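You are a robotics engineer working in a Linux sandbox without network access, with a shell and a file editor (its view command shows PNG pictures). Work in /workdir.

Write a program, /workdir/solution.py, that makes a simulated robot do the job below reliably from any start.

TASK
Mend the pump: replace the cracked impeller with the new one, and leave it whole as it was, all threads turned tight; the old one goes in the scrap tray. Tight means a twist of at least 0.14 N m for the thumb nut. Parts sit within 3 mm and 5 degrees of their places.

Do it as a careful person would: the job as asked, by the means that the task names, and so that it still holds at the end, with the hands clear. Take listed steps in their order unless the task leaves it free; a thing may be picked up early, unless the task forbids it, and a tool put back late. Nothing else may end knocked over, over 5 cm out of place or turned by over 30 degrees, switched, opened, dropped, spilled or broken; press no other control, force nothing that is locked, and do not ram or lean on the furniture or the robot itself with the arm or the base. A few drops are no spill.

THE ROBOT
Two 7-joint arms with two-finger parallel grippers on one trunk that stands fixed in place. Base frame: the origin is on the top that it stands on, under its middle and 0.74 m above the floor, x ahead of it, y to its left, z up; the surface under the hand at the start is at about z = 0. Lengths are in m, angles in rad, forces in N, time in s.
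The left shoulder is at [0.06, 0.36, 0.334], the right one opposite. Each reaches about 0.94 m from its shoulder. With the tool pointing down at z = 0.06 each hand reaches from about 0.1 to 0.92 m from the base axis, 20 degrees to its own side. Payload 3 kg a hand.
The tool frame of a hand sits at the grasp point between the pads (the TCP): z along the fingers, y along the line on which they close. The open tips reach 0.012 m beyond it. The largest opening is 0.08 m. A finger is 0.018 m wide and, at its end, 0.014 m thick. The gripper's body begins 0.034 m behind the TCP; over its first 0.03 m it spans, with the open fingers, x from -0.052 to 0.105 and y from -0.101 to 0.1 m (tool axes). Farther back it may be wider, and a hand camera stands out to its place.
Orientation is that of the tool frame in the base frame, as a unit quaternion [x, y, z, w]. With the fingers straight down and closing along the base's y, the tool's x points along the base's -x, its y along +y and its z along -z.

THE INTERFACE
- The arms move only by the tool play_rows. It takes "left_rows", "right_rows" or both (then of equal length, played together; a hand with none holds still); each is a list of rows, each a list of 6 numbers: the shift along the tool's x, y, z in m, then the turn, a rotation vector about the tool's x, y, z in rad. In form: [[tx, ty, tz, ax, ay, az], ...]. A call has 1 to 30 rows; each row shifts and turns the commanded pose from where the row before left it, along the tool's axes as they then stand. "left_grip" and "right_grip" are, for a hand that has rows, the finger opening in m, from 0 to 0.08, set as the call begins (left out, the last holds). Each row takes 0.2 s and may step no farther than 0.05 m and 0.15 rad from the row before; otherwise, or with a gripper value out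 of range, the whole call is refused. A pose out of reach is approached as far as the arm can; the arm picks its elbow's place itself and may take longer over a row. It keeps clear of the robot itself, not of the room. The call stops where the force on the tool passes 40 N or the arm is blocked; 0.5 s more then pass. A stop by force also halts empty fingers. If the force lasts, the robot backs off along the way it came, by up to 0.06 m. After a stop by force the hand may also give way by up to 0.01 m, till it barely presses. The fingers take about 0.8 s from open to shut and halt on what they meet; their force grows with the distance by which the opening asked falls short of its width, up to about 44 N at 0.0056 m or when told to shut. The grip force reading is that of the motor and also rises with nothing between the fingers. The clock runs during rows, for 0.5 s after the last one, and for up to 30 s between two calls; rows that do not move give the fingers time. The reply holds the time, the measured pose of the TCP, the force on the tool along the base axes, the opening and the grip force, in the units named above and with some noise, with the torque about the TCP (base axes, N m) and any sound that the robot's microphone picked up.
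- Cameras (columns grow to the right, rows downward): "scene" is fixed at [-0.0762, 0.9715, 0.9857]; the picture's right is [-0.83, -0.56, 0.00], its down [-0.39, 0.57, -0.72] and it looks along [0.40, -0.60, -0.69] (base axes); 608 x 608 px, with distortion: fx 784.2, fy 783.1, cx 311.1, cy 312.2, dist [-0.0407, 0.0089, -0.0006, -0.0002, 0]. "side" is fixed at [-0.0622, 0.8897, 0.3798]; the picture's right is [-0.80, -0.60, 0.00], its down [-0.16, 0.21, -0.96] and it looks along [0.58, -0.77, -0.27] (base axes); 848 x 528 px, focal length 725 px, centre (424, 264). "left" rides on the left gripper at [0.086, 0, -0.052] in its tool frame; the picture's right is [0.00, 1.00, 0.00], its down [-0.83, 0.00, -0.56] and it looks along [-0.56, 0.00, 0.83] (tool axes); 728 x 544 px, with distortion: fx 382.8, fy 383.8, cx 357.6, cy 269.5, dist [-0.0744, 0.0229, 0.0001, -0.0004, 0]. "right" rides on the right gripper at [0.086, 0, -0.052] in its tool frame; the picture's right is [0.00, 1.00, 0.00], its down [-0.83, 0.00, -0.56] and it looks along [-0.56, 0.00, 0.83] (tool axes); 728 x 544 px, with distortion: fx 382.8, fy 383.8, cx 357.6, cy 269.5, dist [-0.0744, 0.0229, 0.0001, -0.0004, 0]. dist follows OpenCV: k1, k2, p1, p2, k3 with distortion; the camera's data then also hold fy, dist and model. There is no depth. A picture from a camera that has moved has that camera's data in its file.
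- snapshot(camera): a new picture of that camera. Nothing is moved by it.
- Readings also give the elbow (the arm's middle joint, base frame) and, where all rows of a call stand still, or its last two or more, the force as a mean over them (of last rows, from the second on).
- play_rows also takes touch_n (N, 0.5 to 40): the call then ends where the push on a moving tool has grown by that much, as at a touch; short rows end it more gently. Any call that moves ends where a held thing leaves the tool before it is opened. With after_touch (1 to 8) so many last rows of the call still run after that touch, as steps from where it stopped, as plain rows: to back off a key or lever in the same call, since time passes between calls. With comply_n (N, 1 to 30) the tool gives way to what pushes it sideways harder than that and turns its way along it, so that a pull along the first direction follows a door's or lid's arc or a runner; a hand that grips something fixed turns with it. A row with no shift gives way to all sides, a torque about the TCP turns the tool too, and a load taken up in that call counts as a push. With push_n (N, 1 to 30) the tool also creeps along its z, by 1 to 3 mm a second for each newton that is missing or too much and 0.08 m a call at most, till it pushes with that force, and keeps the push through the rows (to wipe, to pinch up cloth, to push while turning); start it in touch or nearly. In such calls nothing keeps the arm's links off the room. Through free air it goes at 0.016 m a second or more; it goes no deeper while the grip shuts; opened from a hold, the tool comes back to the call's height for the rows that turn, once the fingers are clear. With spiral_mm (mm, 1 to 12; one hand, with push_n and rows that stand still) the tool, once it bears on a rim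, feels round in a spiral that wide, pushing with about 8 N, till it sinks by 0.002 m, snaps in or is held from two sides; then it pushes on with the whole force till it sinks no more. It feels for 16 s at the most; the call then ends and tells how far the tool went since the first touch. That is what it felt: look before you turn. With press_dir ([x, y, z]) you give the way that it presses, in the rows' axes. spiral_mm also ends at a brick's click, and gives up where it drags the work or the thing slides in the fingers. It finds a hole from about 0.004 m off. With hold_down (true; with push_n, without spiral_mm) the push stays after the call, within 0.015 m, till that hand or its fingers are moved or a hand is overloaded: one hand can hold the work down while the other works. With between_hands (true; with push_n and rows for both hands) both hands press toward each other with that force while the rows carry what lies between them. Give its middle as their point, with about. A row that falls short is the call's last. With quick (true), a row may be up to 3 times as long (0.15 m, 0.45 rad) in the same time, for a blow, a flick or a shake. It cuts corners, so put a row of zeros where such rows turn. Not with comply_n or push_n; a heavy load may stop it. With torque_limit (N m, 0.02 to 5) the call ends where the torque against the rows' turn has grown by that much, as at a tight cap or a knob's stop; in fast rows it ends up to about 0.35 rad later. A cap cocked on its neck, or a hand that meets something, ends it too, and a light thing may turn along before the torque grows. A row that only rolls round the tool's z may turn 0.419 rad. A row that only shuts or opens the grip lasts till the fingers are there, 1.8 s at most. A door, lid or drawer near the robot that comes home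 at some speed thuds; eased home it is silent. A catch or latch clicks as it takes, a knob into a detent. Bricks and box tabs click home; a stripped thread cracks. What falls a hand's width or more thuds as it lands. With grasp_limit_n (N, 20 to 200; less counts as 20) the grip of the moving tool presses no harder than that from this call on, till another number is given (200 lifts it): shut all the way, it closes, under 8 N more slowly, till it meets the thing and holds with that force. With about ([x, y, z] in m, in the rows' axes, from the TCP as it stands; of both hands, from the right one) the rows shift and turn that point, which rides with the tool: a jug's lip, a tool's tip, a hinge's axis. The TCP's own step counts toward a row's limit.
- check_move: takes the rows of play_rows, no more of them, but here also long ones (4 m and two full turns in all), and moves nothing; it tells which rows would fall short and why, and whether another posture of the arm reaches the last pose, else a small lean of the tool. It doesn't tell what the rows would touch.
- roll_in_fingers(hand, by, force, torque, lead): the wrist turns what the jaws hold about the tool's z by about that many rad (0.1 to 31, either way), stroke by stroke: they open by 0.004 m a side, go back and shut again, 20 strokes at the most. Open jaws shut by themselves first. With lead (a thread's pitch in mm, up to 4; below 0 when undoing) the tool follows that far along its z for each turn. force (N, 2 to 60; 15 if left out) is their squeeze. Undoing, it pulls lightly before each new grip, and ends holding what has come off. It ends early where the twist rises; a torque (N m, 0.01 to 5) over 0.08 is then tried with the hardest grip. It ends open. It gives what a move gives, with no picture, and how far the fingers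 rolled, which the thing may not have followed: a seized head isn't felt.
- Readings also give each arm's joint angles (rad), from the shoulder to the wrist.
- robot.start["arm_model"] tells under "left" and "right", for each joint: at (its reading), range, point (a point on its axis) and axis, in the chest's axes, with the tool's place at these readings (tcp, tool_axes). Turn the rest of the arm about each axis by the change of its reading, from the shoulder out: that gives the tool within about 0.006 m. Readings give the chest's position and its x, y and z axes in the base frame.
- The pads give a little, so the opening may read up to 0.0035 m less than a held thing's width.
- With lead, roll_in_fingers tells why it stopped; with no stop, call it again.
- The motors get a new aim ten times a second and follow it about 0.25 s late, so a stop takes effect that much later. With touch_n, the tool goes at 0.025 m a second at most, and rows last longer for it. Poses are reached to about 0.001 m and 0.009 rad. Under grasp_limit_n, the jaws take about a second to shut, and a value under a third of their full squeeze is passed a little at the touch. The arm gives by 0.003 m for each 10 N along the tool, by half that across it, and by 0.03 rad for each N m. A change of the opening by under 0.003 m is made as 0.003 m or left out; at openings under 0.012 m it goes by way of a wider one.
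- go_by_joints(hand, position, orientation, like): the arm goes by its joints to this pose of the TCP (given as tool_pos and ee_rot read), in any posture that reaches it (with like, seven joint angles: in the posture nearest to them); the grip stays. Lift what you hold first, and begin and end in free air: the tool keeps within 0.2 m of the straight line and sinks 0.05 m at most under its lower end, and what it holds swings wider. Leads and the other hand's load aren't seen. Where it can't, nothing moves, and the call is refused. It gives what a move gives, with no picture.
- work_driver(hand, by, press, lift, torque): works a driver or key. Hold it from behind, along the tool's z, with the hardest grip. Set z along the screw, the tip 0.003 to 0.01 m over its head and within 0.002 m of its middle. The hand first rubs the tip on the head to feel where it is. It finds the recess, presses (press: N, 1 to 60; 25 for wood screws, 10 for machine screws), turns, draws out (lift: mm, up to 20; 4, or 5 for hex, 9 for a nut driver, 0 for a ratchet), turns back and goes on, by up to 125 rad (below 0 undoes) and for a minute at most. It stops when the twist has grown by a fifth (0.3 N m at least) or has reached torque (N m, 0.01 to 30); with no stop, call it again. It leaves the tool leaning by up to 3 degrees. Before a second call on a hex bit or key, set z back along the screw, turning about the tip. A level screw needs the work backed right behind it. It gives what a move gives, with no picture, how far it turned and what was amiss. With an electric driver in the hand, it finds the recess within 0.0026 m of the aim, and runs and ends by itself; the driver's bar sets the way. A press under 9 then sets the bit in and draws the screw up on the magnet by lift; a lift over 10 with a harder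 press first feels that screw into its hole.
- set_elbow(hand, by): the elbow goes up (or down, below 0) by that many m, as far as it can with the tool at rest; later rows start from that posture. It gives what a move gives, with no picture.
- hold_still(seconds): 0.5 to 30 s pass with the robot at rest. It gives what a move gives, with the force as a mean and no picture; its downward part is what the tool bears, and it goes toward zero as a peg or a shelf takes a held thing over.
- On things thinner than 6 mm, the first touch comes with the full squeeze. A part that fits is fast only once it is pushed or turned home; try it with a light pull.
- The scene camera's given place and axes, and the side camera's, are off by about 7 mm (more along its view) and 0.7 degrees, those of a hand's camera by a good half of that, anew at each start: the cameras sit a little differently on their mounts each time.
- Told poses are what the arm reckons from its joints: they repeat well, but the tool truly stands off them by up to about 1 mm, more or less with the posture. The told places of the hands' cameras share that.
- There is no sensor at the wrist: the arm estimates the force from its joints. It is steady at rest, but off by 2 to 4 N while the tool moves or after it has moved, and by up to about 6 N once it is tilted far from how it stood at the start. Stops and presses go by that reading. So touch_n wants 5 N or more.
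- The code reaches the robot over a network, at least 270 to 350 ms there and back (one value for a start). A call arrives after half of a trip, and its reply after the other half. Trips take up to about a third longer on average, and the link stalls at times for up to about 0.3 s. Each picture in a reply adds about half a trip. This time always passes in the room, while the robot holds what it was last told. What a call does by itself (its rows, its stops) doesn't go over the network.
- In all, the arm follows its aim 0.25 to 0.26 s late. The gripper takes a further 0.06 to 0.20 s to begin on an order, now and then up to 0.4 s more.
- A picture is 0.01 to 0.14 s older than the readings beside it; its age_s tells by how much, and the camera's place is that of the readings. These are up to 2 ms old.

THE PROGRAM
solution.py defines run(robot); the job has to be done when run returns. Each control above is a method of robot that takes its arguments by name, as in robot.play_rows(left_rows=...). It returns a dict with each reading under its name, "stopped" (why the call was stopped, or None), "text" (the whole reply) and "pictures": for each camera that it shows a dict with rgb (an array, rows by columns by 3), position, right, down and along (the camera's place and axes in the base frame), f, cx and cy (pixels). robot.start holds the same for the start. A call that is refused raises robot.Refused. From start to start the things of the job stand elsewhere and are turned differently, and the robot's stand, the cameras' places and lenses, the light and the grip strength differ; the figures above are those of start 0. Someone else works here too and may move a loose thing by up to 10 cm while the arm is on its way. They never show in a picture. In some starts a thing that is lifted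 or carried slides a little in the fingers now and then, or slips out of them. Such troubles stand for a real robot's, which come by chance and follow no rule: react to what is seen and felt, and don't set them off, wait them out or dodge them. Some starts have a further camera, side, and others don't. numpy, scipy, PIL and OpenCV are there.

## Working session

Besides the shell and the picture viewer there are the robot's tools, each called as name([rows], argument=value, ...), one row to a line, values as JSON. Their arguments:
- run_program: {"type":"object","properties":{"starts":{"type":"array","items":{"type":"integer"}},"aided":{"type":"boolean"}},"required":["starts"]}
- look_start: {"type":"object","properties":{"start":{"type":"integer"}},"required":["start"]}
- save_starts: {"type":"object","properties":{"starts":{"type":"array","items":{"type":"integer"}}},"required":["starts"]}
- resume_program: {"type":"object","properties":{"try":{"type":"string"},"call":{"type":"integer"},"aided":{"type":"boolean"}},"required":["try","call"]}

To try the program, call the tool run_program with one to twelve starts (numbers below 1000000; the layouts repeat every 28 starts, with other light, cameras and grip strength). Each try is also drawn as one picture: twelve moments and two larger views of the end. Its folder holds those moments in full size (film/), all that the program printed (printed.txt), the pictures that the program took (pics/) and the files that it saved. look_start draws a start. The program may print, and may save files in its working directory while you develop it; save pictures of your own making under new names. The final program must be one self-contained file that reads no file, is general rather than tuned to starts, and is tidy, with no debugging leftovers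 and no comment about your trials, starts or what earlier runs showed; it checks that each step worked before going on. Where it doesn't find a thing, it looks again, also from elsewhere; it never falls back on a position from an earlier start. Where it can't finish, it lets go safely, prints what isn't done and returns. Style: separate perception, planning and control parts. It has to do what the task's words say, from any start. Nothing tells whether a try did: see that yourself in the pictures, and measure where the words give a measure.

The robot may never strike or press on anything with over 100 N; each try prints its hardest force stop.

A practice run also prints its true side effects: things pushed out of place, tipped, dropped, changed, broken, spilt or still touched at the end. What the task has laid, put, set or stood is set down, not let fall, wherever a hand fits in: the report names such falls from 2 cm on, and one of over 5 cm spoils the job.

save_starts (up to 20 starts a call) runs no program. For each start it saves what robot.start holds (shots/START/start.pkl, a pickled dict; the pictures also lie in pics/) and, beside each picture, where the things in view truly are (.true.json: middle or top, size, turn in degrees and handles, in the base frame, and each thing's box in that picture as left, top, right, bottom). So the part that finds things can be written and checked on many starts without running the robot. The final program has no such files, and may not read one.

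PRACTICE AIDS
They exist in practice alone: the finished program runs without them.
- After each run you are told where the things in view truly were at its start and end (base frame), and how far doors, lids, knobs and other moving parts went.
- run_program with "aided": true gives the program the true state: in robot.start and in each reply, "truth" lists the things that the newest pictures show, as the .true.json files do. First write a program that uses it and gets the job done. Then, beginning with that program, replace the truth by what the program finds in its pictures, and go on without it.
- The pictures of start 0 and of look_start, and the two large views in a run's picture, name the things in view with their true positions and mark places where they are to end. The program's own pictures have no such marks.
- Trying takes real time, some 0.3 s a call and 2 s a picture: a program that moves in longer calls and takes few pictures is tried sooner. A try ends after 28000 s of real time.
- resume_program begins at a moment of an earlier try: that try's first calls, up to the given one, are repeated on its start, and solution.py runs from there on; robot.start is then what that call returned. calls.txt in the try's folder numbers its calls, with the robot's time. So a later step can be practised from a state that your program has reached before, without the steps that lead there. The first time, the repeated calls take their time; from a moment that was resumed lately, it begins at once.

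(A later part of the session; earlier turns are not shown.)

```bash
cd /workdir; cat src/30_pump.py src/40_plan.py
```

```text
def search_rectangle(views, colour, size, height, near, within):
    """The rough place of a coloured rectangle on the table, or None."""
    best, yaws = Fit(upright(near), 0.0), np.radians(np.arange(0, 180, 5))
    for half, cell in ((within, 0.005), (0.012, 0.0015)):
        grid = Grid(best.frame.p, half + 0.14, cell)
        own, wood = grid.lay(views, (colour, "wood"), height)
        terms = [(own - wood, band(size, -0.018, -0.001)), (wood - own, band(size, 0.001, 0.016)),
                 (-wood, band(size, -1, 0))]
        best = grid.match(terms, 0.14, yaws, apart(grid.points, best.frame.p) < half)
        yaws = best.frame.yaw + np.radians(np.arange(-4, 4.1, 1))
    return best.frame if best.support > 0.9 else None


def search_tray(views, colour, near, within):
    return search_rectangle(views, colour, TRAY_SIZE, TRAY_RIM * 0.7, near, within)


def search_pump(views, near, within):
    """The rough place of the pump, or None. Its yellow coil tells which way round it stands."""
    plate = search_rectangle(views, "teal", PLATE_SIZE, PLATE_TOP / 2, near, within)
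    if plate is None:
        return None
    coil = lattice([-0.05, -0.04], np.linspace(-0.025, 0.025, 6), [0.02, 0.03, 0.04])
    return max((plate, upright(plate.p, plate.yaw + np.pi)),
               key=lambda pump: sum(view.at("yellow", pump.point(coil)).mean() for view in views))


def search_leaflet(views, pump):
    """The middle of the foot of the leaflet's face, which stands behind the pump with x away from it, or None."""
    grid = Grid(pump.p + [0.2, 0, 0], 0.55, 0.005)
    wood, pale = grid.lay(views, ("wood", "pale"), 0.0)
    half = LEAFLET_WIDTH / 2
    terms = [(pale - wood, strip(0.003, 0.03, 0, half)), (wood - pale, strip(-0.02, -0.002, 0, half)),
             (0.4 * (wood - pale), strip(-0.005, 0.015, half + 0.005, half + 0.03))]
    allowed = (grid.points[..., 0] > pump.p[0] + 0.06) & (apart(grid.points, pump.p) < 0.42)
    best = grid.match(terms, half + 0.04, np.radians(np.arange(-16, 17, 2)), allowed)
    return best.frame if best.support > 0.9 else None


def search_cloth(views, pump):
    """Points that cover the yellow cloth beside the work."""
    grid = Grid(pump.p, 0.8, 0.02)
    yellow, = grid.lay(views, ("yellow",), 0.03)
    thick = cv2.morphologyEx(np.uint8(yellow > 0.5), cv2.MORPH_OPEN, np.ones((3, 3), np.uint8)) > 0
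    return grid.points[thick & (apart(grid.points, pump.p) > 0.15)]


def bare_table(views, centre):
    """Points of a grid on the table, and how far the bare wood reaches around each."""
    grid = Grid(centre, 0.45, 0.005)
    wood = np.max([grid.lay([view], ("wood",), 0.0)[0] for view in views], 0)
    room = cv2.distanceTransform(cv2.medianBlur(np.uint8(wood > 0.5), 3), cv2.DIST_L2, 5) * grid.cell
    return grid.points[::2, ::2].reshape(-1, 3), room[::2, ::2].ravel()


def plate_edges(pump, view):
    """The jig plate's silhouette: its lower edge on the sides that face the camera, else its upper edge."""
    eye, edges = pump.local(view.camera.p), []
    for axis, sign in ((0, 1), (0, -1), (1, 1), (1, -1)):
        outward, along = np.eye(3)[axis] * sign, np.eye(3)[1 - axis]
        height = 0.0 if sign * eye[axis] > PLATE_SIZE[axis] / 2 else PLATE_TOP
        shares = np.linspace(-0.44, 0.44, 24)[:, None]
        points = outward * PLATE_SIZE[axis] / 2 + along * shares * PLATE_SIZE[1 - axis] + UP * height
        edges.append(Edge(points, along, outward, "greenish", -1, "wood"))
    return edges


def pump_outline(circles):
    return lambda pump, view: plate_edges(pump, view) + [round_edge(*each) for each in circles]


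INLET_CIRCLES = [(UP * (HOUSING_SEAT + HOUSING.height), HOUSING.marks[0][1], 1)]
NUT_CIRCLES = [(stud + UP * (NUT_SEAT + NUT.height), NUT.marks[0][1], 1) for stud in STUDS]
STANDING = np.array([0.01, 0.01, 1e-6, 1e-6, 1e-6, 0.1])


def calibrate(views, pump, doubt):
    """Fit the camera's mount and the closed pump's place, known to within doubt, to views from several sides."""
    def arrange(trial, view):
        view.camera = view.told.nudged(trial[6:], view.told)
        return pump.nudged(trial, pump)

    spread = np.r_[STANDING * doubt / 0.01, np.full(3, 0.004), np.full(3, 0.008)]
    values, _ = fit_values(views, plate_edges, arrange, np.zeros(12), spread, (24, 16, 8, 4))
    values, support = fit_values(views, pump_outline(INLET_CIRCLES + NUT_CIRCLES), arrange, values, spread,
                                 (8, 5, 3, 2, 2))
    return Fit(pump.nudged(values, pump), support), values[6:]


def refine_pump(view, pump, closed):
    """The pump's exact place from one near view, or None if it isn't where it was."""
    rough = fit_frame([view], plate_edges, pump, STANDING, (12, 6, 3)).frame
    fit = fit_frame([view], pump_outline(INLET_CIRCLES if closed else []), rough, STANDING, (3, 2, 2))
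    return fit.frame if fit.support > 0.35 else None


def part_outline(part):
    def outline(frame, view):
        facing = frame.local(view.camera.p)[2] > part.height
        return [silhouette(part.pieces, frame, view)] + [round_edge(*mark) for mark in part.marks if facing]
    return outline


def overlap(view, part, frame):
    """How much more of the part's colour lies within its silhouette than just around it: 1 for a perfect match."""
    mask = view.draw(part.pieces, frame)
    left, top, width, height = cv2.boundingRect(mask)
    rim = 1 + int(0.004 * view.focal[0] / np.linalg.norm(frame.p - view.camera.p))
    window = np.s_[max(top - rim, 0):top + height + rim, max(left - rim, 0):left + width + rim]
    mask, own, seen = mask[window], view.cues[part.colour][window], view.cues["seen"][window]
    inside, around = mask * seen, (cv2.dilate(mask, np.ones((2 * rim + 1,) * 2, np.uint8)) - mask) * seen
    return float((own * inside).sum() / max(inside.sum(), 0.6 * mask.sum(), 1) - (own * around).sum() / (around.sum() + 1))


def climb(score, frame, step, spin):
    """Slide and turn a frame on the level, in ever smaller steps, while that raises its score."""
    best = Fit(frame, score(frame))
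    moves = [sign * np.eye(6)[axis] * size for axis, size in ((0, step), (1, step), (5, spin)) if size for sign in (1, -1)]
    for scale in (1, 0.5, 0.25):
        for _ in range(8):
            tries = [best.frame.nudged(move * scale, upright(best.frame.p)) for move in moves]
            better = max((Fit(each, score(each)) for each in tries), key=lambda fit: fit.support)
            if better.support <= best.support:
                break
            best = better
    return best


def search_part(view, part, near, within, floor):
    """Fits of the likeliest places of a loose part, best first; floor(point) is the height of what lies there."""
    grid, size = Grid(near, within + 0.08, 0.002), part.radius * 0.6
    own, = grid.lay([view], (part.colour,), floor(near) + part.height / 2)
    blobs = grid.score([(own, ring(0, size)), (-own, ring(part.radius * 1.3, part.radius * 1.3 + 0.01))], 0.1)
    blobs[apart(grid.points, near) > within] = 0
    fits = []
    while len(fits) < 6 and blobs.max() > 0.15:
        spot = grid.points[np.unravel_index(blobs.argmax(), blobs.shape)]
        blobs[apart(grid.points, spot) < part.radius * 1.5] = 0
        yaws = np.arange(0, 2 * np.pi / part.turns, 0.26) if part.turns else [0.0]
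        start = max((upright(at_height(spot, floor(spot)), yaw) for yaw in yaws), key=lambda f: overlap(view, part, f))
        fits.append(climb(lambda frame: overlap(view, part, frame), start, 0.003, 0.12 if part.turns else 0))
    return sorted(fits, key=lambda fit: -fit.support)


def find_part(view, part, near, within, floor):
    """The exact place of a part that stands upright within that distance, or None. The nearest good match counts."""
    spread = STANDING * [0.3, 0.3, 1, 1, 1, 1 if part.turns else 1e-5]
    fits = []
    for rough in search_part(view, part, near, within, floor)[:4]:
        frame, support = fit_frame([view], part_outline(part), rough.frame, spread, (5, 3, 2, 2))
        fits.append(Fit(frame, support + overlap(view, part, frame)))
    good = [fit for fit in fits if fit.support > max(1.05, max(each.support for each in fits) - 0.3)]
    return min((fit.frame for fit in good), key=lambda frame: apart(frame.p, near), default=None)


def refine_held(view, part, hold):
    """The frame, as seen from the tool, of a part that was gripped at hold and may have slid or swung since."""
    def refit(frame):
        return fit_frame([view], part_outline(part), frame, spread, (4, 3, 2, 2), view.tool)

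    spread = np.array([0.0006, 0.0003, 0.002, 0.01, 0.04, 0.02 if part.turns else 1e-6])
    gripped = view.tool.carry(hold)
    fits = [refit(gripped._replace(p=gripped.p - UP * slide)) for slide in np.arange(-0.002, 0.0125, 0.001)]
    best = refit(max(fits, key=lambda fit: fit.support).frame)
    return Fit(view.tool.relative(best.frame), best.support)


def shows_ground(view, colour, centre, radius):
    """Whether what can be seen of that level disc has this colour."""
    disc = np.vstack([cylinder(share * radius, 0, 0, centre) for share in (0.3, 0.65, 1.0)])
    seen = view.at("seen", disc)
    return (view.at(colour, disc) * seen).sum() >= 0.7 * seen.sum()


# ======================================================================================================================
# Planning
# ======================================================================================================================

HAND = np.vstack([lattice([-0.052, -0.035, -0.01, 0.015, 0.035], np.linspace(-0.101, 0.101, 9), [-0.034, -0.08]),
                  lattice([0.06, 0.085, 0.105], [-0.025, 0, 0.025], [-0.034, -0.075]),
                  cylinder(0.055, -0.12, -0.18, count=12), cylinder(0.055, -0.24, -0.29, count=12)])
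CAMERA, SIGHT = np.array([0.086, 0.0, -0.052]), np.array([-np.sin(0.45), 0.0, np.cos(0.45)])
LINK_RADIUS = 0.065
ROBOT_COLUMNS = [(0, 0, 0.065, 0.115), (-0.02, 0, 0.035, 1.0),
                 *((0.06, y, *size) for y in (-0.36, 0.36) for size in ((0.09, 0.07), (0.072, 0.3)))]
SWEEP = 0.85        # a hand on a nut can turn so far both ways before a finger meets the inlet
LEANS = (0.0, 0.15, 0.25, 0.35, 0.45, -0.25, -0.45, 0.7, -0.7)


class Pose(namedtuple("Pose", "p yaw lean")):
    """A pose of the tool: fingers down, turned by yaw, their tips leaning toward the camera's side by lean."""

    @property
    def frame(self):
        return Frame(self.p, rotation(UP * self.yaw) @ np.diag([-1.0, 1.0, -1.0]) @ rotation([0, self.lean, 0]))

    def at(self, z):
        return self._replace(p=at_height(self.p, z))

    def moved(self, shift):
        return self._replace(p=self.p + shift)

    def turned(self, angle):
        return self._replace(yaw=self.yaw + angle)

    def following(self, before, after):
        """The pose moved along with a thing that stood at before and stands at after."""
        return Pose(after.point(before.local(self.p)), self.yaw + wrap(after.yaw - before.yaw), self.lean)


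def gripping(part, foot, yaw, lean):
    """The pose in which the pads meet a part that stands on that point."""
    return Pose(foot + UP * (part.grip + 0.004 * abs(np.sin(lean))) + level(yaw) * 0.009 * np.sin(lean), yaw, lean)


def placing(hold, foot, yaw):
    """The pose in which a part, held at hold as seen from the tool, stands upright on that point."""
    pose = Pose(foot, yaw, np.arctan2(hold.axes[0, 2], -hold.axes[2, 2]))
    return pose.moved(-pose.frame.axes @ hold.p)


def next_spot(missed, capture):
    """The offset at which a part most likely goes in, after it has missed at those."""
    span = np.linspace(-0.004, 0.004, 33)
    spots = lattice(span, span, [0.0])
    belief = np.exp(-apart(spots, np.zeros(2)) / 0.0007)
    for miss in missed:
        belief *= np.where(apart(spots, miss) < capture, 0.05, 1.0)
    return spots[((apart(spots[:, None], spots) < capture) @ belief).argmax()]


class ArmModel:
    """The kinematics of one arm, with its elbow kept upright."""

    def __init__(self, start, hand):
        model, chest = start["arm_model"][hand], np.array(start["chest position"])
        self.reading, self.limits = np.array(model["at"]), np.array(model["range"])
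        self.points, self.axes = np.array(model["point"]) + chest, np.array(model["axis"])
        self.axes /= np.linalg.norm(self.axes, axis=1, keepdims=True)
        self.tool = Frame(np.array(model["tcp"]) + chest, np.array(model["tool_axes"]).T)
        self.shoulder, self.sense = self.points[0], np.sign(self.axes[0, 2])
        ahead, outward, z = (0.24, 0.26, 0.40) if hand == "left" else (0.39, 0.01, 0.42)
        self.rest = Pose(at_height(self.shoulder + [ahead, outward, 0], z), np.arctan2(outward, ahead), 0.0)

    def heading(self, point):
        return np.arctan2(point[1] - self.shoulder[1], point[0] - self.shoulder[0])

    def yaws(self, point, yaw, period):
        """The yaws a whole number of periods from this one that the wrist's range covers there."""
        low, high = np.sort(self.heading(point) - self.sense * self.limits[6])
        return np.arange(low + (yaw - low) % period, high, period)

    def forward(self, joints):
        """The tool's frame, and a point on each joint's axis with that axis."""
        moved, points, axes = upright(np.zeros(3)), [], []
        for point, axis, angle in zip(self.points, self.axes, joints - self.reading):
            points.append(moved.point(point))
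            axes.append(moved.axes @ axis)
            turn = rotation(axis * angle)
            moved = moved.carry(Frame(point - turn @ point, turn))
        return moved.carry(self.tool), np.array(points), np.array(axes)

    def solve(self, pose):
        """The joint angles for a pose, whatever their limits, or None."""
        heading, goal, free = self.heading(pose.p), pose.frame, [0, 1, 3, 4, 5, 6]
        joints = np.array([self.sense * heading, 0.2, 0, 2.3, 0, 0.7, self.sense * (heading - pose.yaw)])
        for _ in range(20):
            tool, points, axes = self.forward(joints)
            error = np.r_[goal.p - tool.p, 0.3 * rotation_vector(goal.axes @ tool.axes.T)]
            if np.linalg.norm(error) < 3e-4:
                return joints
            slopes = np.vstack([np.cross(axes, tool.p - points).T, 0.3 * axes.T])[:, free]
            change = np.linalg.solve(slopes.T @ slopes + 1e-4 * np.eye(6), slopes.T @ error)
            joints[free] += change * min(1, 0.5 / np.abs(change).max())
        return None

    def reaches(self, pose):
        """Whether the arm can come straight down to this pose, off its joints' limits and short of a stretched elbow."""
        margin = np.array([0.1, 0.1, 0.1, 0.025, 0.1, 0.1, 0.1])
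        for z in sorted({pose.p[2], max(pose.p[2], 0.13), max(pose.p[2], 0.22)}):
            joints = self.solve(pose.at(z))
            if joints is None or joints[3] < 0.8 or (np.abs(joints - self.limits.mean(1))
                                                     > np.ptp(self.limits, axis=1) / 2 - margin).any():
                return False
        return True

    def skeleton(self, pose):
        """The middles of balls that fill the arm in this pose."""
        tool, points, axes = self.forward(self.solve(pose))
        bones = [(self.shoulder - 0.06 * axes[1], self.shoulder + 0.06 * axes[1]), (self.shoulder, points[3]),
                 (points[3], points[5]), (points[5], tool.point([0, 0, -0.05])),
                 (tool.point([0, -0.05, -0.06]), tool.point([0, 0.05, -0.06]))]
        return np.vstack([np.linspace(a, b, 8) for a, b in bones])


class Item:
    """One of the pump's parts: where it belongs on the pump, and where it is."""

    def __init__(self, part, seat, fitted=True):
        self.part, self.seat, self.fitted = part, upright(seat), fitted
        self.place = None           # its frame while it lies loose
        self.doubtful = True        # whether it has to be looked for before it is taken
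        self.parking = None         # the spot on the table that is kept for it


class Scene:
    """What stands on the table, as last seen."""

    def __init__(self):
        self.pump = self.leaflet = self.table = None
        self.trays, self.cloth = {}, np.zeros((0, 3))
        self.nuts = [Item(NUT, stud + UP * NUT_SEAT) for stud in STUDS]
        self.housing = Item(HOUSING, UP * HOUSING_SEAT)
        self.old, self.new = Item(OLD_IMPELLER, UP * IMPELLER_SEAT), Item(NEW_IMPELLER, UP * IMPELLER_SEAT, False)
        self.items = [self.housing, *self.nuts, self.old, self.new]

    def floor(self, point):
        """The height of what a part would stand on there."""
        grounds = [(self.pump, PLATE_SIZE, PLATE_TOP), *((tray, TRAY_SIZE, TRAY_FLOOR) for tray in self.trays.values())]
        return next((z for frame, size, z in grounds if (np.abs(frame.local(point)[:2]) < size / 2).all()), 0.0)

    def columns(self, but):
        """Upright cylinders (x, y, radius, height) that cover the robot's feet and the things, but for one item."""
        rows = list(ROBOT_COLUMNS)
        if self.leaflet is None:
            return np.array(rows + [(0, 0, 2.0, LEAFLET_HEIGHT)])
        pump = [((0, 0), 0.056, 0.098 if self.housing.fitted else STUD_TOP), ((-0.045, 0), 0.035, 0.05)]
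        if self.housing.fitted:
            pump += [((0, 0), 0.017, 0.108), ((0.055, 0.018), 0.017, 0.081)]
        rows += [(*self.pump.point([*centre, 0])[:2], radius, height) for centre, radius, height in pump]
        span = np.linspace(-0.5, 0.5, 21)
        rim = np.vstack([lattice(span, [-0.5, 0.5], [0]), lattice([-0.5, 0.5], span, [0])]) * [*TRAY_SIZE, 0]
        rows += [(x, y, 0.005, TRAY_RIM) for tray in self.trays.values() for x, y, _ in tray.point(rim)]
        rows += [(x, y, 0.03, 0.13) for x, y, _ in self.cloth]
        rows += [(*item.place.p[:2], item.part.radius, item.place.p[2] + item.part.height)
                 for item in self.items if item.place is not None and item is not but]
        return np.array(rows)

    def gap(self, points, but=None):
        """How far these points stay from the things on the table and from the wall behind the leaflet."""
        columns = self.columns(but)
        gap = np.maximum(apart(points[:, None], columns) - columns[:, 2], points[:, 2:] - columns[:, 3]).min()
        if self.leaflet is None:
            return gap
        x, y, z = self.leaflet.local(points).T
        face = z * np.cos(LEAFLET_SLOPE) - x * np.sin(LEAFLET_SLOPE)
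        to_wall = self.leaflet.p[0] + LEAFLET_DEPTH + 0.02 - points[:, 0].max()
        return min(gap, to_wall, np.max([face, np.abs(y) - LEAFLET_WIDTH / 2, z - LEAFLET_HEIGHT], 0).min())


class Planner:
    """Chooses poses and routes for one arm while the other one rests."""

    def __init__(self, model, other, scene):
        self.model, self.scene, self.other = model, scene, other.skeleton(other.rest)

    def gap(self, points, but=None):
        to_arm = np.linalg.norm(points[:, None] - self.other, axis=2).min() - LINK_RADIUS
        return min(self.scene.gap(points, but), to_arm)

    def room(self, pose, item):
        """The tool's clearance as it holds the item there. Within the pump only the hand counts, not the fingers."""
        within = apart(pose.p, self.scene.pump.p) < 0.056 and pose.p[2] > SHAFT_TOP
        points = HAND if within else np.vstack([HAND, *fingers(item.part.opening)])
        points = pose.frame.point(points)
        return self.gap(np.vstack([points, points + UP * max(0.16 - pose.p[2], 0)]), item)

    def usable(self, poses, item, margin=0.002, sweep=(0.0,)):
        """Those poses that are clear and within reach, also turned by the angles of sweep; the roomiest come first."""
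        rooms = [min(self.room(pose.turned(angle), item) for angle in sweep) for pose in poses]
        merits = [min(room, 0.03) - 0.004 * abs(pose.yaw - self.model.heading(pose.p)) for pose, room in zip(poses, rooms)]
        return (poses[i] for i in np.argsort(merits)[::-1]
                if rooms[i] > margin and all(self.model.reaches(poses[i].turned(angle)) for angle in sweep))

    def any_yaw(self, point):
        return self.model.yaws(point, self.model.heading(point), np.pi / 8)

    def grips(self, item, frame, lean, margin=0.002):
        return self.usable([gripping(item.part, frame.p, yaw, lean) for yaw in self.any_yaw(frame.p)], item, margin)

    def setting(self, item, hold, foot, margin=0.002):
        """A pose in which the held item stands on that point, turned any way, or None."""
        return next(self.usable([placing(hold, foot, yaw) for yaw in self.any_yaw(foot)], item, margin), None)

    def turning(self, nut):
        """The middle of a stroke on this nut's stud, with the fingers on either side of the inlet's direction, or None."""
        seat = self.scene.pump.carry(nut.seat)
        yaws = self.model.yaws(seat.p, self.scene.pump.yaw + np.arctan2(nut.seat.p[1], nut.seat.p[0]), np.pi)
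        poses = [gripping(NUT, seat.p, yaw, 0.0) for yaw in yaws]
        return next(self.usable(poses, nut, sweep=np.linspace(-SWEEP, SWEEP, 5)), None)

    def fitting(self, item, hold):
        """A pose in which the held item sits in its place on the pump, or None."""
        seat, lean = self.scene.pump.carry(item.seat), placing(hold, UP, 0.0).lean
        if item.part is NUT:
            return self.turning(item) if abs(lean) < 0.1 else None
        if item.part is HOUSING:
            yaws = self.model.yaws(seat.p, seat.yaw - placing(hold, UP, 0.0).frame.carry(hold).yaw, 2 * np.pi)
            return next(self.usable([placing(hold, seat.p, yaw) for yaw in yaws], item), None) if abs(lean) < 0.1 else None
        return self.setting(item, hold, seat.p) if abs(lean) < 0.5 else None

    def parking(self, item):
        """A bare spot near the pump where the item is out of the way and easy to take from above, or None."""
        scene, radius = self.scene, item.part.radius
        points, bare = scene.table
        free = (bare > max(radius + 0.006, 0.035)) & (points[:, 0] > 0.1) & (apart(points, scene.pump.p) < 0.4)
        for other in scene.items:
            for spot in (other.parking, other.place and other.place.p):
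                if other is not item and spot is not None:
                    free &= apart(points, spot) > radius + other.part.radius + 0.03
        crowding = sum(np.maximum(0.11 + radius - apart(points, tray.p), 0) for tray in scene.trays.values())
        for index in np.flatnonzero(free)[np.argsort((apart(points, scene.pump.p) + 3 * crowding)[free])]:
            pose = gripping(item.part, points[index], self.model.heading(points[index]), 0.0)
            if self.model.reaches(pose) and next(self.grips(item, upright(points[index]), 0.0, 0.02), None):
                return points[index]
        return None

    def viewpoint(self, target, distance, turn=0.0, leans=(0.45, 0.25, 0.0)):
        """A pose from which the camera sees the target from about that distance, or None."""
        heading = self.model.heading(target)
        for farther in (0.0, 0.04, 0.08):
            for shift in (0.0, 0.03, -0.03, 0.06):
                for lean in leans:
                    pose = Pose(target + shift * level(heading), heading + turn * self.model.sense, lean)
                    pose = pose.moved(-pose.frame.axes @ (CAMERA + SIGHT * (distance + farther + 0.17 * abs(lean))))
                    if self.gap(pose.frame.point(np.vstack([HAND, *fingers(0.08)]))) > 0.015 and self.model.reaches(pose):
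                        return pose
        return None

    def route(self, start, goal, swept):
        """The lowest height at which the joints can swing from start to goal with these tool points clear, or None."""
        best, widest = None, 0.0
        for height in np.arange(min(start.p[2], goal.p[2]), 0.44, 0.015):
            ends = [self.model.solve(pose.at(max(pose.p[2], height))) for pose in (start, goal)]
            if any(joints is None for joints in ends):
                break
            tools = [self.model.forward(joints)[0] for joints in np.linspace(*ends, 25)]
            gap = min(min(self.gap(tool.point(swept)), tool.point(swept)[:, 2].min()) for tool in tools)
            if gap > widest + 0.002:
                best, widest = height, gap
            if widest > 0.015:
                break
        return best


def choose_grip(planners, item, frame, suits):
    """The planner and the pose that take the item with the least lean, at best so that suits(planner, hold) is met."""
    planners = sorted(planners, key=lambda planner: abs(apart(planner.model.shoulder, frame.p) - 0.45))
    first = None
    for lean in LEANS:
        for planner in planners:
            for pose in islice(planner.grips(item, frame, lean), None if item.part is HOUSING else 1):
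                if suits(planner, pose.frame.relative(frame)):
                    return planner, pose
                first = first or (planner, pose)
    return first
```

```bash
cd /workdir; cat src/50_arm.py
```

```text
# ======================================================================================================================
# Control
# ======================================================================================================================

class Setback(Exception):
    """Something didn't work out that may on another try."""


def needed(value, lack):
    if value is None:
        raise Setback(lack)
    return value


class Arm:
    """Moves one arm and reads its senses."""

    def __init__(self, robot, hand, planner):
        self.robot, self.hand, self.planner = robot, hand, planner
        self.mount, self.gains = np.zeros(6), None          # of its camera
        self.item = self.hold = None                        # what it carries, and that thing's frame seen from the tool
        self.read(robot.start)
        self.adopt_pose()

    def read(self, reply):
        self.tool = Frame(np.array(reply[self.hand + "_tool_pos"], float),
                          Rotation.from_quat(reply[self.hand + "_ee_rot"]).as_matrix())
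        self.joints, self.opening = reply[self.hand + "_joint angles"], reply[self.hand + "_opening"]

    def adopt_pose(self):
        """Take the measured pose for the commanded one, as the robot does after a stop."""
        model, axes = self.planner.model, self.tool.axes
        yaw = model.heading(self.tool.p) - model.sense * self.joints[6]
        yaw += wrap(np.arctan2(-axes[0, 1], axes[1, 1]) - yaw)
        self.command, self.aim = self.tool, Pose(self.tool.p, yaw, np.arctan2(axes[2, 0], -axes[2, 2]))

    def order(self, control, goal, **arguments):
        """Give one order that ends at goal. Returns whether it ended early, at the touch or twist that it waited for."""
        try:
            reply = control(**arguments)
        except self.robot.Refused as refusal:
            raise Setback(f"a move was refused: {refusal}") from None
        self.read(reply)
        stop = reply["stopped"] or ("out of reach" if "out of reach" in reply["text"] else "")
        if stop and "row's line" not in reply["text"]:
            self.adopt_pose()
        else:
            self.aim = goal.at(self.tool.p[2]) if stop else goal
            self.command = self.aim.frame
        if self.item and self.opening < self.item.part.width / 2:
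            self.item.place = upright(at_height(self.tool.carry(self.hold).p, 0))
            lost, self.item = self.item, None
            raise Setback(f"the {lost.part.name} slipped out of the fingers")
        if stop and "asked" not in stop:
            raise Setback(stop)
        return bool(stop)

    def play(self, poses, grip=None, **options):
        """Pass through these poses, a row for each."""
        frames = [self.command] + [pose.frame for pose in poses]
        steps = [a.relative(b) for a, b in zip(frames, frames[1:])]
        options[self.hand + "_rows"] = [np.r_[step.p, rotation_vector(step.axes)].round(7).tolist() for step in steps]
        if grip is not None:
            options[self.hand + "_grip"] = grip
        return self.order(self.robot.play_rows, poses[-1], **options)

    def slide(self, *goals, step=0.02, **options):
        """Go in straight lines through poses near by."""
        poses = []
        for a, b in zip((self.aim, *goals), goals):
            count = int(np.clip(np.linalg.norm(b.p - a.p) / step + 1, np.hypot(b.yaw - a.yaw, b.lean - a.lean) / 0.1 + 1, 28))
            poses += [Pose(*(x + (y - x) * (i + 1) / count for x, y in zip(a, b))) for i in range(count)]
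        return self.play(poses, **options)

    def rise(self, by, step=0.01):
        self.slide(self.aim.moved(UP * by), step=step)

    def lower(self, z, force=6.0, step=0.003):
        """Go straight down to that height or till something pushes back. Returns whether it did."""
        return self.slide(self.aim.at(z), step=step, touch_n=force)

    def come_down(self, z):
        """Go straight down to that height, where nothing should be in the way."""
        if self.lower(z, 8.0, 0.01) and self.tool.p[2] > z + 0.002:
            self.rise(0.004)
            if self.lower(z, 8.0, 0.01) and self.tool.p[2] > z + 0.002:
                raise Setback("something is in the hand's way")

    def grip(self, opening):
        self.play([self.aim], opening)

    def stroke(self, goal, grip, **options):
        """Set the fingers at the goal's place, then roll to its yaw. Returns whether the twist asked for ended it."""
        start, count = goal._replace(yaw=self.aim.yaw), int(abs(goal.yaw - self.aim.yaw) / 0.4) + 1
        yaws = np.linspace(start.yaw, goal.yaw, count + 1)
        return self.play([start] + [goal._replace(yaw=yaw) for yaw in yaws], grip, **options)

    def travel(self, goal):
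        """Go to any pose: up as far as needed, across by the joints, and down."""
        swept = [HAND, *fingers(self.opening), *(self.hold.point(piece) for piece in self.item.part.pieces)] \
            if self.item else [HAND, *fingers(self.opening)]
        height = needed(self.planner.route(self.aim, goal, np.vstack(swept)), "there is no free way for the hand")
        if self.aim.p[2] < height - 0.001:
            self.slide(self.aim.at(height))
        above = goal.at(max(goal.p[2], height))
        self.order(self.robot.go_by_joints, above, hand=self.hand, position=above.p.tolist(),
                   orientation=Rotation.from_matrix(above.frame.axes).as_quat().tolist(),
                   like=self.planner.model.solve(above).tolist())
        if goal.p[2] < height - 0.001:
            self.come_down(goal.p[2])

    def look(self):
        picture = self.robot.snapshot(camera=self.hand)["pictures"][self.hand]
        if self.gains is None:
            self.gains = colour_gains(picture)
        return View(picture, self.tool, self.opening, self.mount, self.gains)

    def clasp(self, part):
        """Shut the fingers, and check that they have met the part."""
        self.grip(0.0)
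        if abs(self.opening - part.width) > 0.003:
            raise Setback(f"the fingers didn't meet the {part.name}")

    def take(self, item, frame):
        """Count the item, which stood at frame when the fingers shut, as carried from now on."""
        self.item, self.hold = item, self.tool.relative(frame)
        item.fitted, item.place, item.doubtful = False, None, True

    def release(self):
        """Open the fingers, which leaves the item where it is, and draw the hand off it."""
        item, self.item = self.item, None
        item.place = None if item.fitted else self.tool.carry(self.hold)
        self.grip(item.part.opening)
        self.rise(0.035)

    def feel_in(self, rim, depth, capture):
        """Lower the carried part into its seat from the pose in which it stands on the rim. Where it misses, try again
        at the next likeliest spot."""
        self.slide(rim.at(self.aim.p[2]))
        if self.lower(rim.p[2] + 0.003):
            raise Setback(f"the {self.item.part.name} has shifted in the fingers")
        touches, top = [], 0.0
        for _ in range(16):
            missed = [touch for touch in touches if touch[2] > top - depth / 2]
            spot = rim.moved(next_spot(missed, capture) - at_height(self.tool.p - self.aim.p, 0))
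            clear = rim.p[2] + top + 0.003
            self.slide(self.aim.at(clear), spot.at(clear), step=0.004)
            self.lower(rim.p[2] - depth - 0.003, step=0.002)
            touches.append(self.tool.p - rim.p)
            if touches[-1][2] < top - depth / 2:
                return
            top = max(top, touches[-1][2])
        raise Setback(f"the {self.item.part.name} doesn't go into its place")

    def holds_fast(self):
        """Whether the gripped thing withstands a light pull. If it does, the hand gives way again."""
        start, before = self.aim, self.tool.p[2]
        self.rise(0.004, step=0.002)
        if self.tool.p[2] - before > 0.002:
            return False
        self.slide(start, step=0.002)
        return True
```

```bash
cd /workdir; cat src/60_job.py
```

```text
class Job:
    """The steps of the repair. Each one checks its result, and raises a Setback if that isn't right."""

    STROKES = round((THREAD_TOP - NUT_SEAT) / PITCH * np.pi / SWEEP)        # from a nut's seat to the thread's end
    CLIMB = PITCH * SWEEP / np.pi                                            # of a nut in one stroke

    def __init__(self, robot):
        self.scene = Scene()
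        left, right = ArmModel(robot.start, "left"), ArmModel(robot.start, "right")
        self.arms = [Arm(robot, "left", Planner(left, right, self.scene)),
                     Arm(robot, "right", Planner(right, left, self.scene))]

    # ---- the arms' turns ----

    def rest(self, arm):
        if np.linalg.norm(arm.aim.p - arm.planner.model.rest.p) > 0.01:
            arm.travel(arm.planner.model.rest)

    def engage(self, arm):
        """Give the table to this arm."""
        self.rest(next(other for other in self.arms if other is not arm))
        return arm

    def main_arm(self):
        """The arm farther from the pump, which has room to work on it from straight above."""
        return self.engage(max(self.arms, key=lambda arm: apart(arm.planner.model.shoulder, self.scene.pump.p)))

    # ---- looking ----

    def overview(self, shift):
        """A picture from each hand, high above the table."""
        for arm in sorted(self.arms, key=lambda arm: -arm.planner.model.sense * arm.aim.p[1]):
            arm.travel(Pose(np.array([0.37, -0.2 * arm.planner.model.sense + shift, 0.33]), 0.0, 0.55))
        return [arm.look() for arm in self.arms]

    def survey(self):
        """Find the pump, the trays and what must be kept clear of."""
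        scene, views, middle = self.scene, [], np.array([0.3, 0.0, 0.0])
        for shift in (0.0, 0.08, -0.08):
            views += self.overview(shift)
            pump = search_pump(views, middle, 0.3)
            leaflet = pump and search_leaflet(views, pump)
            trays = {colour: search_tray(views, colour, middle, 0.55) for colour in ("blue", "red")}
            if leaflet and all(trays.values()):
                scene.pump, scene.leaflet, scene.trays = pump, leaflet, trays
                scene.cloth, scene.table = search_cloth(views, pump), bare_table(views, pump.p)
                scene.new.place = upright(at_height(trays["blue"].p, TRAY_FLOOR))
                return
        raise Setback("the pump, its leaflet and both trays aren't all to be seen")

    def calibrate(self):
        """Learn how each camera sits on its hand, from views all round the pump."""
        for arm in sorted(self.arms, key=lambda arm: apart(arm.planner.model.shoulder, self.scene.pump.p)):
            self.engage(arm)
            views = [self.view_pump(arm)]
            for turn in (-0.8, 0.9, 2.5):
                pose = arm.planner.viewpoint(at_height(self.scene.pump.p, 0.1), 0.105, turn, (0.0, 0.25, -0.25, 0.45))
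                if pose:
                    arm.travel(pose)
                    views.append(arm.look())
            (pump, support), mount = calibrate(views, self.scene.pump, 0.01)
            if support < 0.6:
                raise Setback("the views of the pump don't agree")
            self.scene.pump, arm.mount = pump, mount

    def views_around(self, arm, point, distance):
        """Views of a point from above, then from higher up and of what lies around it."""
        around = [(0.12 * level(angle), 0.2) for angle in np.arange(4) * np.pi / 2]
        for shift, each in [(0, distance), (0, 0.25), *around]:
            pose = arm.planner.viewpoint(point + shift, each)
            if pose:
                arm.travel(pose)
                yield arm.look()

    def view_pump(self, arm):
        """Look for the pump where it last stood and round about. Returns the view that shows it."""
        for view in self.views_around(arm, at_height(self.scene.pump.p, 0.1), 0.12):
            pump = search_pump([view], self.scene.pump.p, 0.15)
            if pump:
                self.scene.pump = pump
                return view
        raise Setback("the pump isn't to be seen")

    def note_trays(self, view):
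        for colour, tray in self.scene.trays.items():
            if apart(tray.p, view.camera.p) < 0.2:
                self.scene.trays[colour] = search_tray([view], colour, tray.p, 0.13) or tray

    def locate(self, item):
        """Look for a loose item where it last lay and round about."""
        near = item.place.p
        arm = self.engage(min(self.arms, key=lambda arm: abs(apart(arm.planner.model.shoulder, near) - 0.45)))
        for view in self.views_around(arm, at_height(near, 0), 0.16):
            self.note_trays(view)
            for other in self.scene.items:
                if other.place and other is not item:
                    view.hide(other.part.pieces, other.place)
            place = find_part(view, item.part, near, 0.25, self.scene.floor)
            if place:
                item.place = place
                return
        raise Setback(f"the {item.part.name} isn't to be seen standing anywhere near")

    def hover(self, arm, pose, height):
        """Go above a pose at the pump and look. Returns the pose as it should be for the pump seen, and the view."""
        before = self.scene.pump
        arm.travel(pose.at(height))
        view = arm.look()
        pump = refine_pump(view, before, self.scene.housing.fitted)
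        if pump is None or apart(pump.p, before.p) > 0.006:
            self.scene.pump = refine_pump(self.view_pump(arm), self.scene.pump, self.scene.housing.fitted) or self.scene.pump
            raise Setback("the pump has been moved")
        self.scene.pump = pump
        return pose.following(before, pump), view

    # ---- taking up and setting down ----

    def grip_for(self, item, frame, suits):
        """The arm, engaged, and the pose that take the item from that frame."""
        planner, pose = needed(choose_grip([arm.planner for arm in self.arms], item, frame, suits),
                               f"no hand can get at the {item.part.name}")
        return self.engage(next(arm for arm in self.arms if arm.planner is planner)), pose

    def pick_up(self, item, suits):
        """Take a loose item, looking at it from just above first. Returns the arm that carries it."""
        if item.doubtful:
            self.locate(item)
        item.doubtful = True
        arm, pose = self.grip_for(item, item.place, suits)
        arm.grip(item.part.opening)
        arm.travel(pose.moved(UP * 0.04))
        place = find_part(arm.look(), item.part, item.place.p, 0.015, self.scene.floor)
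        if place is None or apart(place.p, item.place.p) > 0.008:
            raise Setback(f"the {item.part.name} has been moved")
        pose, item.place = pose.moved(place.p - item.place.p), place
        arm.slide(pose.at(arm.aim.p[2]))
        arm.come_down(pose.p[2])
        arm.clasp(item.part)
        arm.take(item, place)
        arm.rise(0.03)
        return arm

    def set_down(self, arm, foot, ground):
        """Stand the carried item on that spot, if the ground is still to be seen there."""
        item = arm.item
        pose = needed(arm.planner.setting(item, arm.hold, foot), f"the {item.part.name} can't be stood there")
        arm.travel(pose.moved(UP * 0.04))
        view = arm.look()
        view.hide(item.part.pieces, arm.tool.carry(arm.hold))
        if not shows_ground(view, ground, foot, item.part.radius + 0.01):
            return False
        if not arm.lower(pose.p[2] - 0.006):
            raise Setback(f"nothing bears the {item.part.name}")
        arm.release()
        place = find_part(arm.look(), item.part, foot, 0.02, self.scene.floor)
        item.place, item.doubtful = place or upright(foot), place is None
        return True

    def park(self, arm):
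        """Stand the carried item on a free spot of the table."""
        item = arm.item
        for _ in range(4):
            if item.parking is None:
                item.parking = needed(arm.planner.parking(item), f"there is no room to put the {item.part.name} down")
            if self.set_down(arm, item.parking, "wood"):
                return
            points, bare = self.scene.table
            self.scene.table, item.parking = (points, np.minimum(bare, apart(points, item.parking))), None
        raise Setback(f"no spot is free for the {item.part.name}")

    def bring(self, item, height):
        """Carry an item to just above its seat. Returns the arm, and the pose in which the item would sit there."""
        arm = self.pick_up(item, lambda planner, hold: planner.fitting(item, hold))
        pose = needed(arm.planner.fitting(item, arm.hold), f"the {item.part.name} has to be gripped anew")
        pose, view = self.hover(arm, pose, pose.p[2] + height)
        if item.part is NUT:
            return arm, pose
        hold, support = refine_held(view, item.part, arm.hold)
        if support > 0.4:
            slid, arm.hold = np.linalg.norm(hold.p - arm.hold.p), hold
            if slid > 0.0025:
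                raise Setback(f"the {item.part.name} has shifted in the fingers")
        seat = self.scene.pump.carry(item.seat)
        turn = wrap(seat.yaw - pose.frame.carry(arm.hold).yaw) if item.part is HOUSING else 0.0
        return arm, placing(arm.hold, seat.p, pose.yaw + turn)

    # ---- the steps ----

    def reserve_parking(self):
        for item in (self.scene.housing, *self.scene.nuts):
            item.parking = self.main_arm().planner.parking(item)

    def come_to_nut(self, nut, angle):
        """Set the open fingers round a nut on its stud, turned by angle. Returns the arm and the middle of a stroke."""
        arm = self.main_arm()
        arm.grip(NUT.opening)
        middle, _ = self.hover(arm, needed(arm.planner.turning(nut), "the hand has no room to turn a nut"), 0.135)
        arm.slide(middle.at(arm.aim.p[2]))
        arm.come_down(middle.p[2])
        arm.clasp(NUT)
        arm.stroke(middle.turned(angle), NUT.opening)
        return arm, middle

    def remove_nut(self, nut):
        if not nut.fitted:
            return self.stow(nut)
        arm, middle = self.come_to_nut(nut, -SWEEP)
        for count in range(self.STROKES + 12):
            pose = middle.moved(UP * min(count * self.CLIMB, THREAD_TOP - NUT_SEAT))
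            arm.stroke(pose.turned(SWEEP), 0.0)
            if abs(arm.opening - NUT.width) > 0.003:
                raise Setback("the fingers have lost the nut")
            if count >= self.STROKES and not arm.holds_fast():
                arm.take(nut, upright(arm.tool.p - UP * NUT.grip))
                arm.rise(0.012)
                return self.park(arm)
            arm.stroke(pose.turned(-SWEEP), NUT.opening)
        raise Setback("the nut doesn't come off")

    def lift_off(self, item, suits):
        """Draw the housing or the impeller straight up from its seat. Returns the arm that carries it."""
        arm, pose = self.grip_for(item, self.scene.pump.carry(item.seat), suits)
        arm.grip(item.part.opening)
        pose, _ = self.hover(arm, pose, 0.14)
        arm.slide(pose.at(arm.aim.p[2]))
        arm.come_down(pose.p[2])
        arm.clasp(item.part)
        arm.take(item, self.scene.pump.carry(item.seat))
        arm.rise(0.014, step=0.001)
        arm.rise(0.034, step=0.003)
        return arm

    def stow(self, item):
        """See to it that an item that has come off the pump stands on its spot."""
        if item.doubtful:
            self.locate(item)
        if item.parking is None or apart(item.place.p, item.parking) > 0.015:
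            self.park(self.pick_up(item, lambda planner, hold: True))

    def remove_housing(self):
        housing = self.scene.housing
        if not housing.fitted:
            return self.stow(housing)
        self.park(self.lift_off(housing, lambda planner, hold: planner.setting(housing, hold, housing.parking)))

    def scrap_impeller(self):
        def suits(planner, hold):
            return planner.setting(old, hold, middle())

        def middle():
            return at_height(self.scene.trays["red"].p, TRAY_FLOOR)

        old = self.scene.old
        arm = self.lift_off(old, suits) if old.fitted else self.pick_up(old, suits)
        if not self.set_down(arm, middle(), "red"):
            tray = next(filter(None, (search_tray([view], "red", middle(), 0.15)
                                      for view in self.views_around(arm, middle(), 0.2))), None)
            self.scene.trays["red"] = needed(tray, "the scrap tray isn't to be seen")
            if not self.set_down(arm, middle(), "red"):
                raise Setback("the scrap tray has been moved")
        if old.doubtful:
            self.locate(old)
        if (np.abs(self.scene.trays["red"].local(old.place.p)[:2]) > TRAY_SIZE / 2 - 0.015).any():
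            raise Setback("the cracked impeller doesn't lie in the scrap tray")

    def fit_impeller(self):
        new = self.scene.new
        arm, seated = self.bring(new, 0.052)
        depth = SHAFT_TOP - IMPELLER_SEAT
        arm.feel_in(seated.moved(UP * depth), depth - 0.002, 0.0009)
        arm.lower(seated.p[2] - 0.012, 18.0, 0.001)
        if arm.tool.p[2] > seated.p[2] + 0.002:
            raise Setback("the new impeller doesn't go home on the shaft")
        new.fitted = True
        arm.release()
        arm.look()

    def fit_housing(self):
        housing = self.scene.housing
        arm, seated = self.bring(housing, 0.056)
        arm.feel_in(seated.moved(UP * (STUD_TOP - HOUSING_SEAT)), 0.012, 0.0009)
        arm.lower(seated.p[2] - 0.008, 12.0, 0.002)
        if arm.tool.p[2] > seated.p[2] + 0.002:
            raise Setback("the housing doesn't go down onto the pump")
        housing.fitted = True
        arm.release()
        arm.look()

    def fit_nut(self, nut):
        if not nut.fitted:
            arm, middle = self.bring(nut, 0.036)
            arm.slide(middle.at(arm.aim.p[2]))
            arm.stroke(arm.aim.turned(SWEEP), None)
            arm.feel_in(middle.turned(SWEEP).moved(UP * (STUD_TOP - NUT_SEAT - 0.001)), STUD_TOP - THREAD_TOP, 0.0009)
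            start = arm.aim.moved(UP * -0.0013)
            arm.stroke(start.turned(-2 * SWEEP), None)
            if not arm.holds_fast():
                raise Setback("the nut hasn't caught its thread")
            nut.fitted, arm.item = True, None
            self.screw_down(arm, middle._replace(p=at_height(start.p, middle.p[2])), start.p[2] - middle.p[2])
        else:
            self.screw_down(*self.come_to_nut(nut, SWEEP), 0.0)

    def screw_down(self, arm, middle, height):
        """Turn a nut that stands so high over its seat till the twist has risen twice running, then give it a last pull."""
        stops = 0
        for count in range(self.STROKES + 14):
            pose = middle.moved(UP * max(height - count * self.CLIMB, 0.0))
            arm.stroke(pose.turned(SWEEP), NUT.opening)
            stopped = arm.stroke(pose.turned(-SWEEP), 0.0, torque_limit=0.4 if stops == 2 else 0.22)
            if abs(arm.opening - NUT.width) > 0.003:
                raise Setback("the fingers have lost the nut")
            if stops == 2:
                arm.grip(NUT.opening)
                return arm.rise(0.035)
            stops = stops + 1 if stopped else 0
        raise Setback("the nut doesn't draw tight")

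    def check_pump(self):
        self.view_pump(self.main_arm())

    def clear_hands(self):
        for arm in self.arms:
            self.rest(arm)

    def recover(self):
        """Put down whatever is carried, open the fingers and draw the hands up."""
        for arm in self.arms:
            if arm.item:
                arm.slide(arm.aim.at(max(arm.aim.p[2], min(arm.aim.p[2] + 0.045, 0.16))), step=0.004)
                self.park(arm)
            elif arm.aim.p[2] < 0.13:
                arm.grip(min(arm.opening + 0.012, 0.08))
                arm.rise(0.035)

    def steps(self):
        nuts = list(enumerate(self.scene.nuts, 1))
        return [("find the pump and the trays", self.survey),
                ("measure the pump", self.calibrate),
                ("choose where to lay the parts", self.reserve_parking),
                *((f"take off thumb nut {number}", partial(self.remove_nut, nut)) for number, nut in nuts),
                ("take off the housing", self.remove_housing),
                ("put the cracked impeller in the scrap tray", self.scrap_impeller),
                ("fit the new impeller", self.fit_impeller),
                ("put the housing back", self.fit_housing),
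                *((f"screw on thumb nut {number}", partial(self.fit_nut, nut)) for number, nut in nuts),
                *((f"tighten thumb nut {number}", partial(self.fit_nut, nut)) for number, nut in nuts),
                ("check the pump", self.check_pump),
                ("draw the hands clear", self.clear_hands)]

    def attempt(self, name, step, tries):
        """Run a step till it works. Returns whether it did."""
        for count in range(tries):
            try:
                if count:
                    self.recover()
                step()
                return True
            except Setback as setback:
                print(f"{name}: {setback}")
        return False


def run(robot):
    job = Job(robot)
    steps = job.steps()
    for index, (name, step) in enumerate(steps):
        if not job.attempt(name, step, 8):
            job.attempt("let go", job.recover, 3)
            job.attempt("draw the hands clear", job.clear_hands, 2)
            print("Not done: " + "; ".join(name for name, _ in steps[index:]))
            return
    print("The pump is mended.")
```

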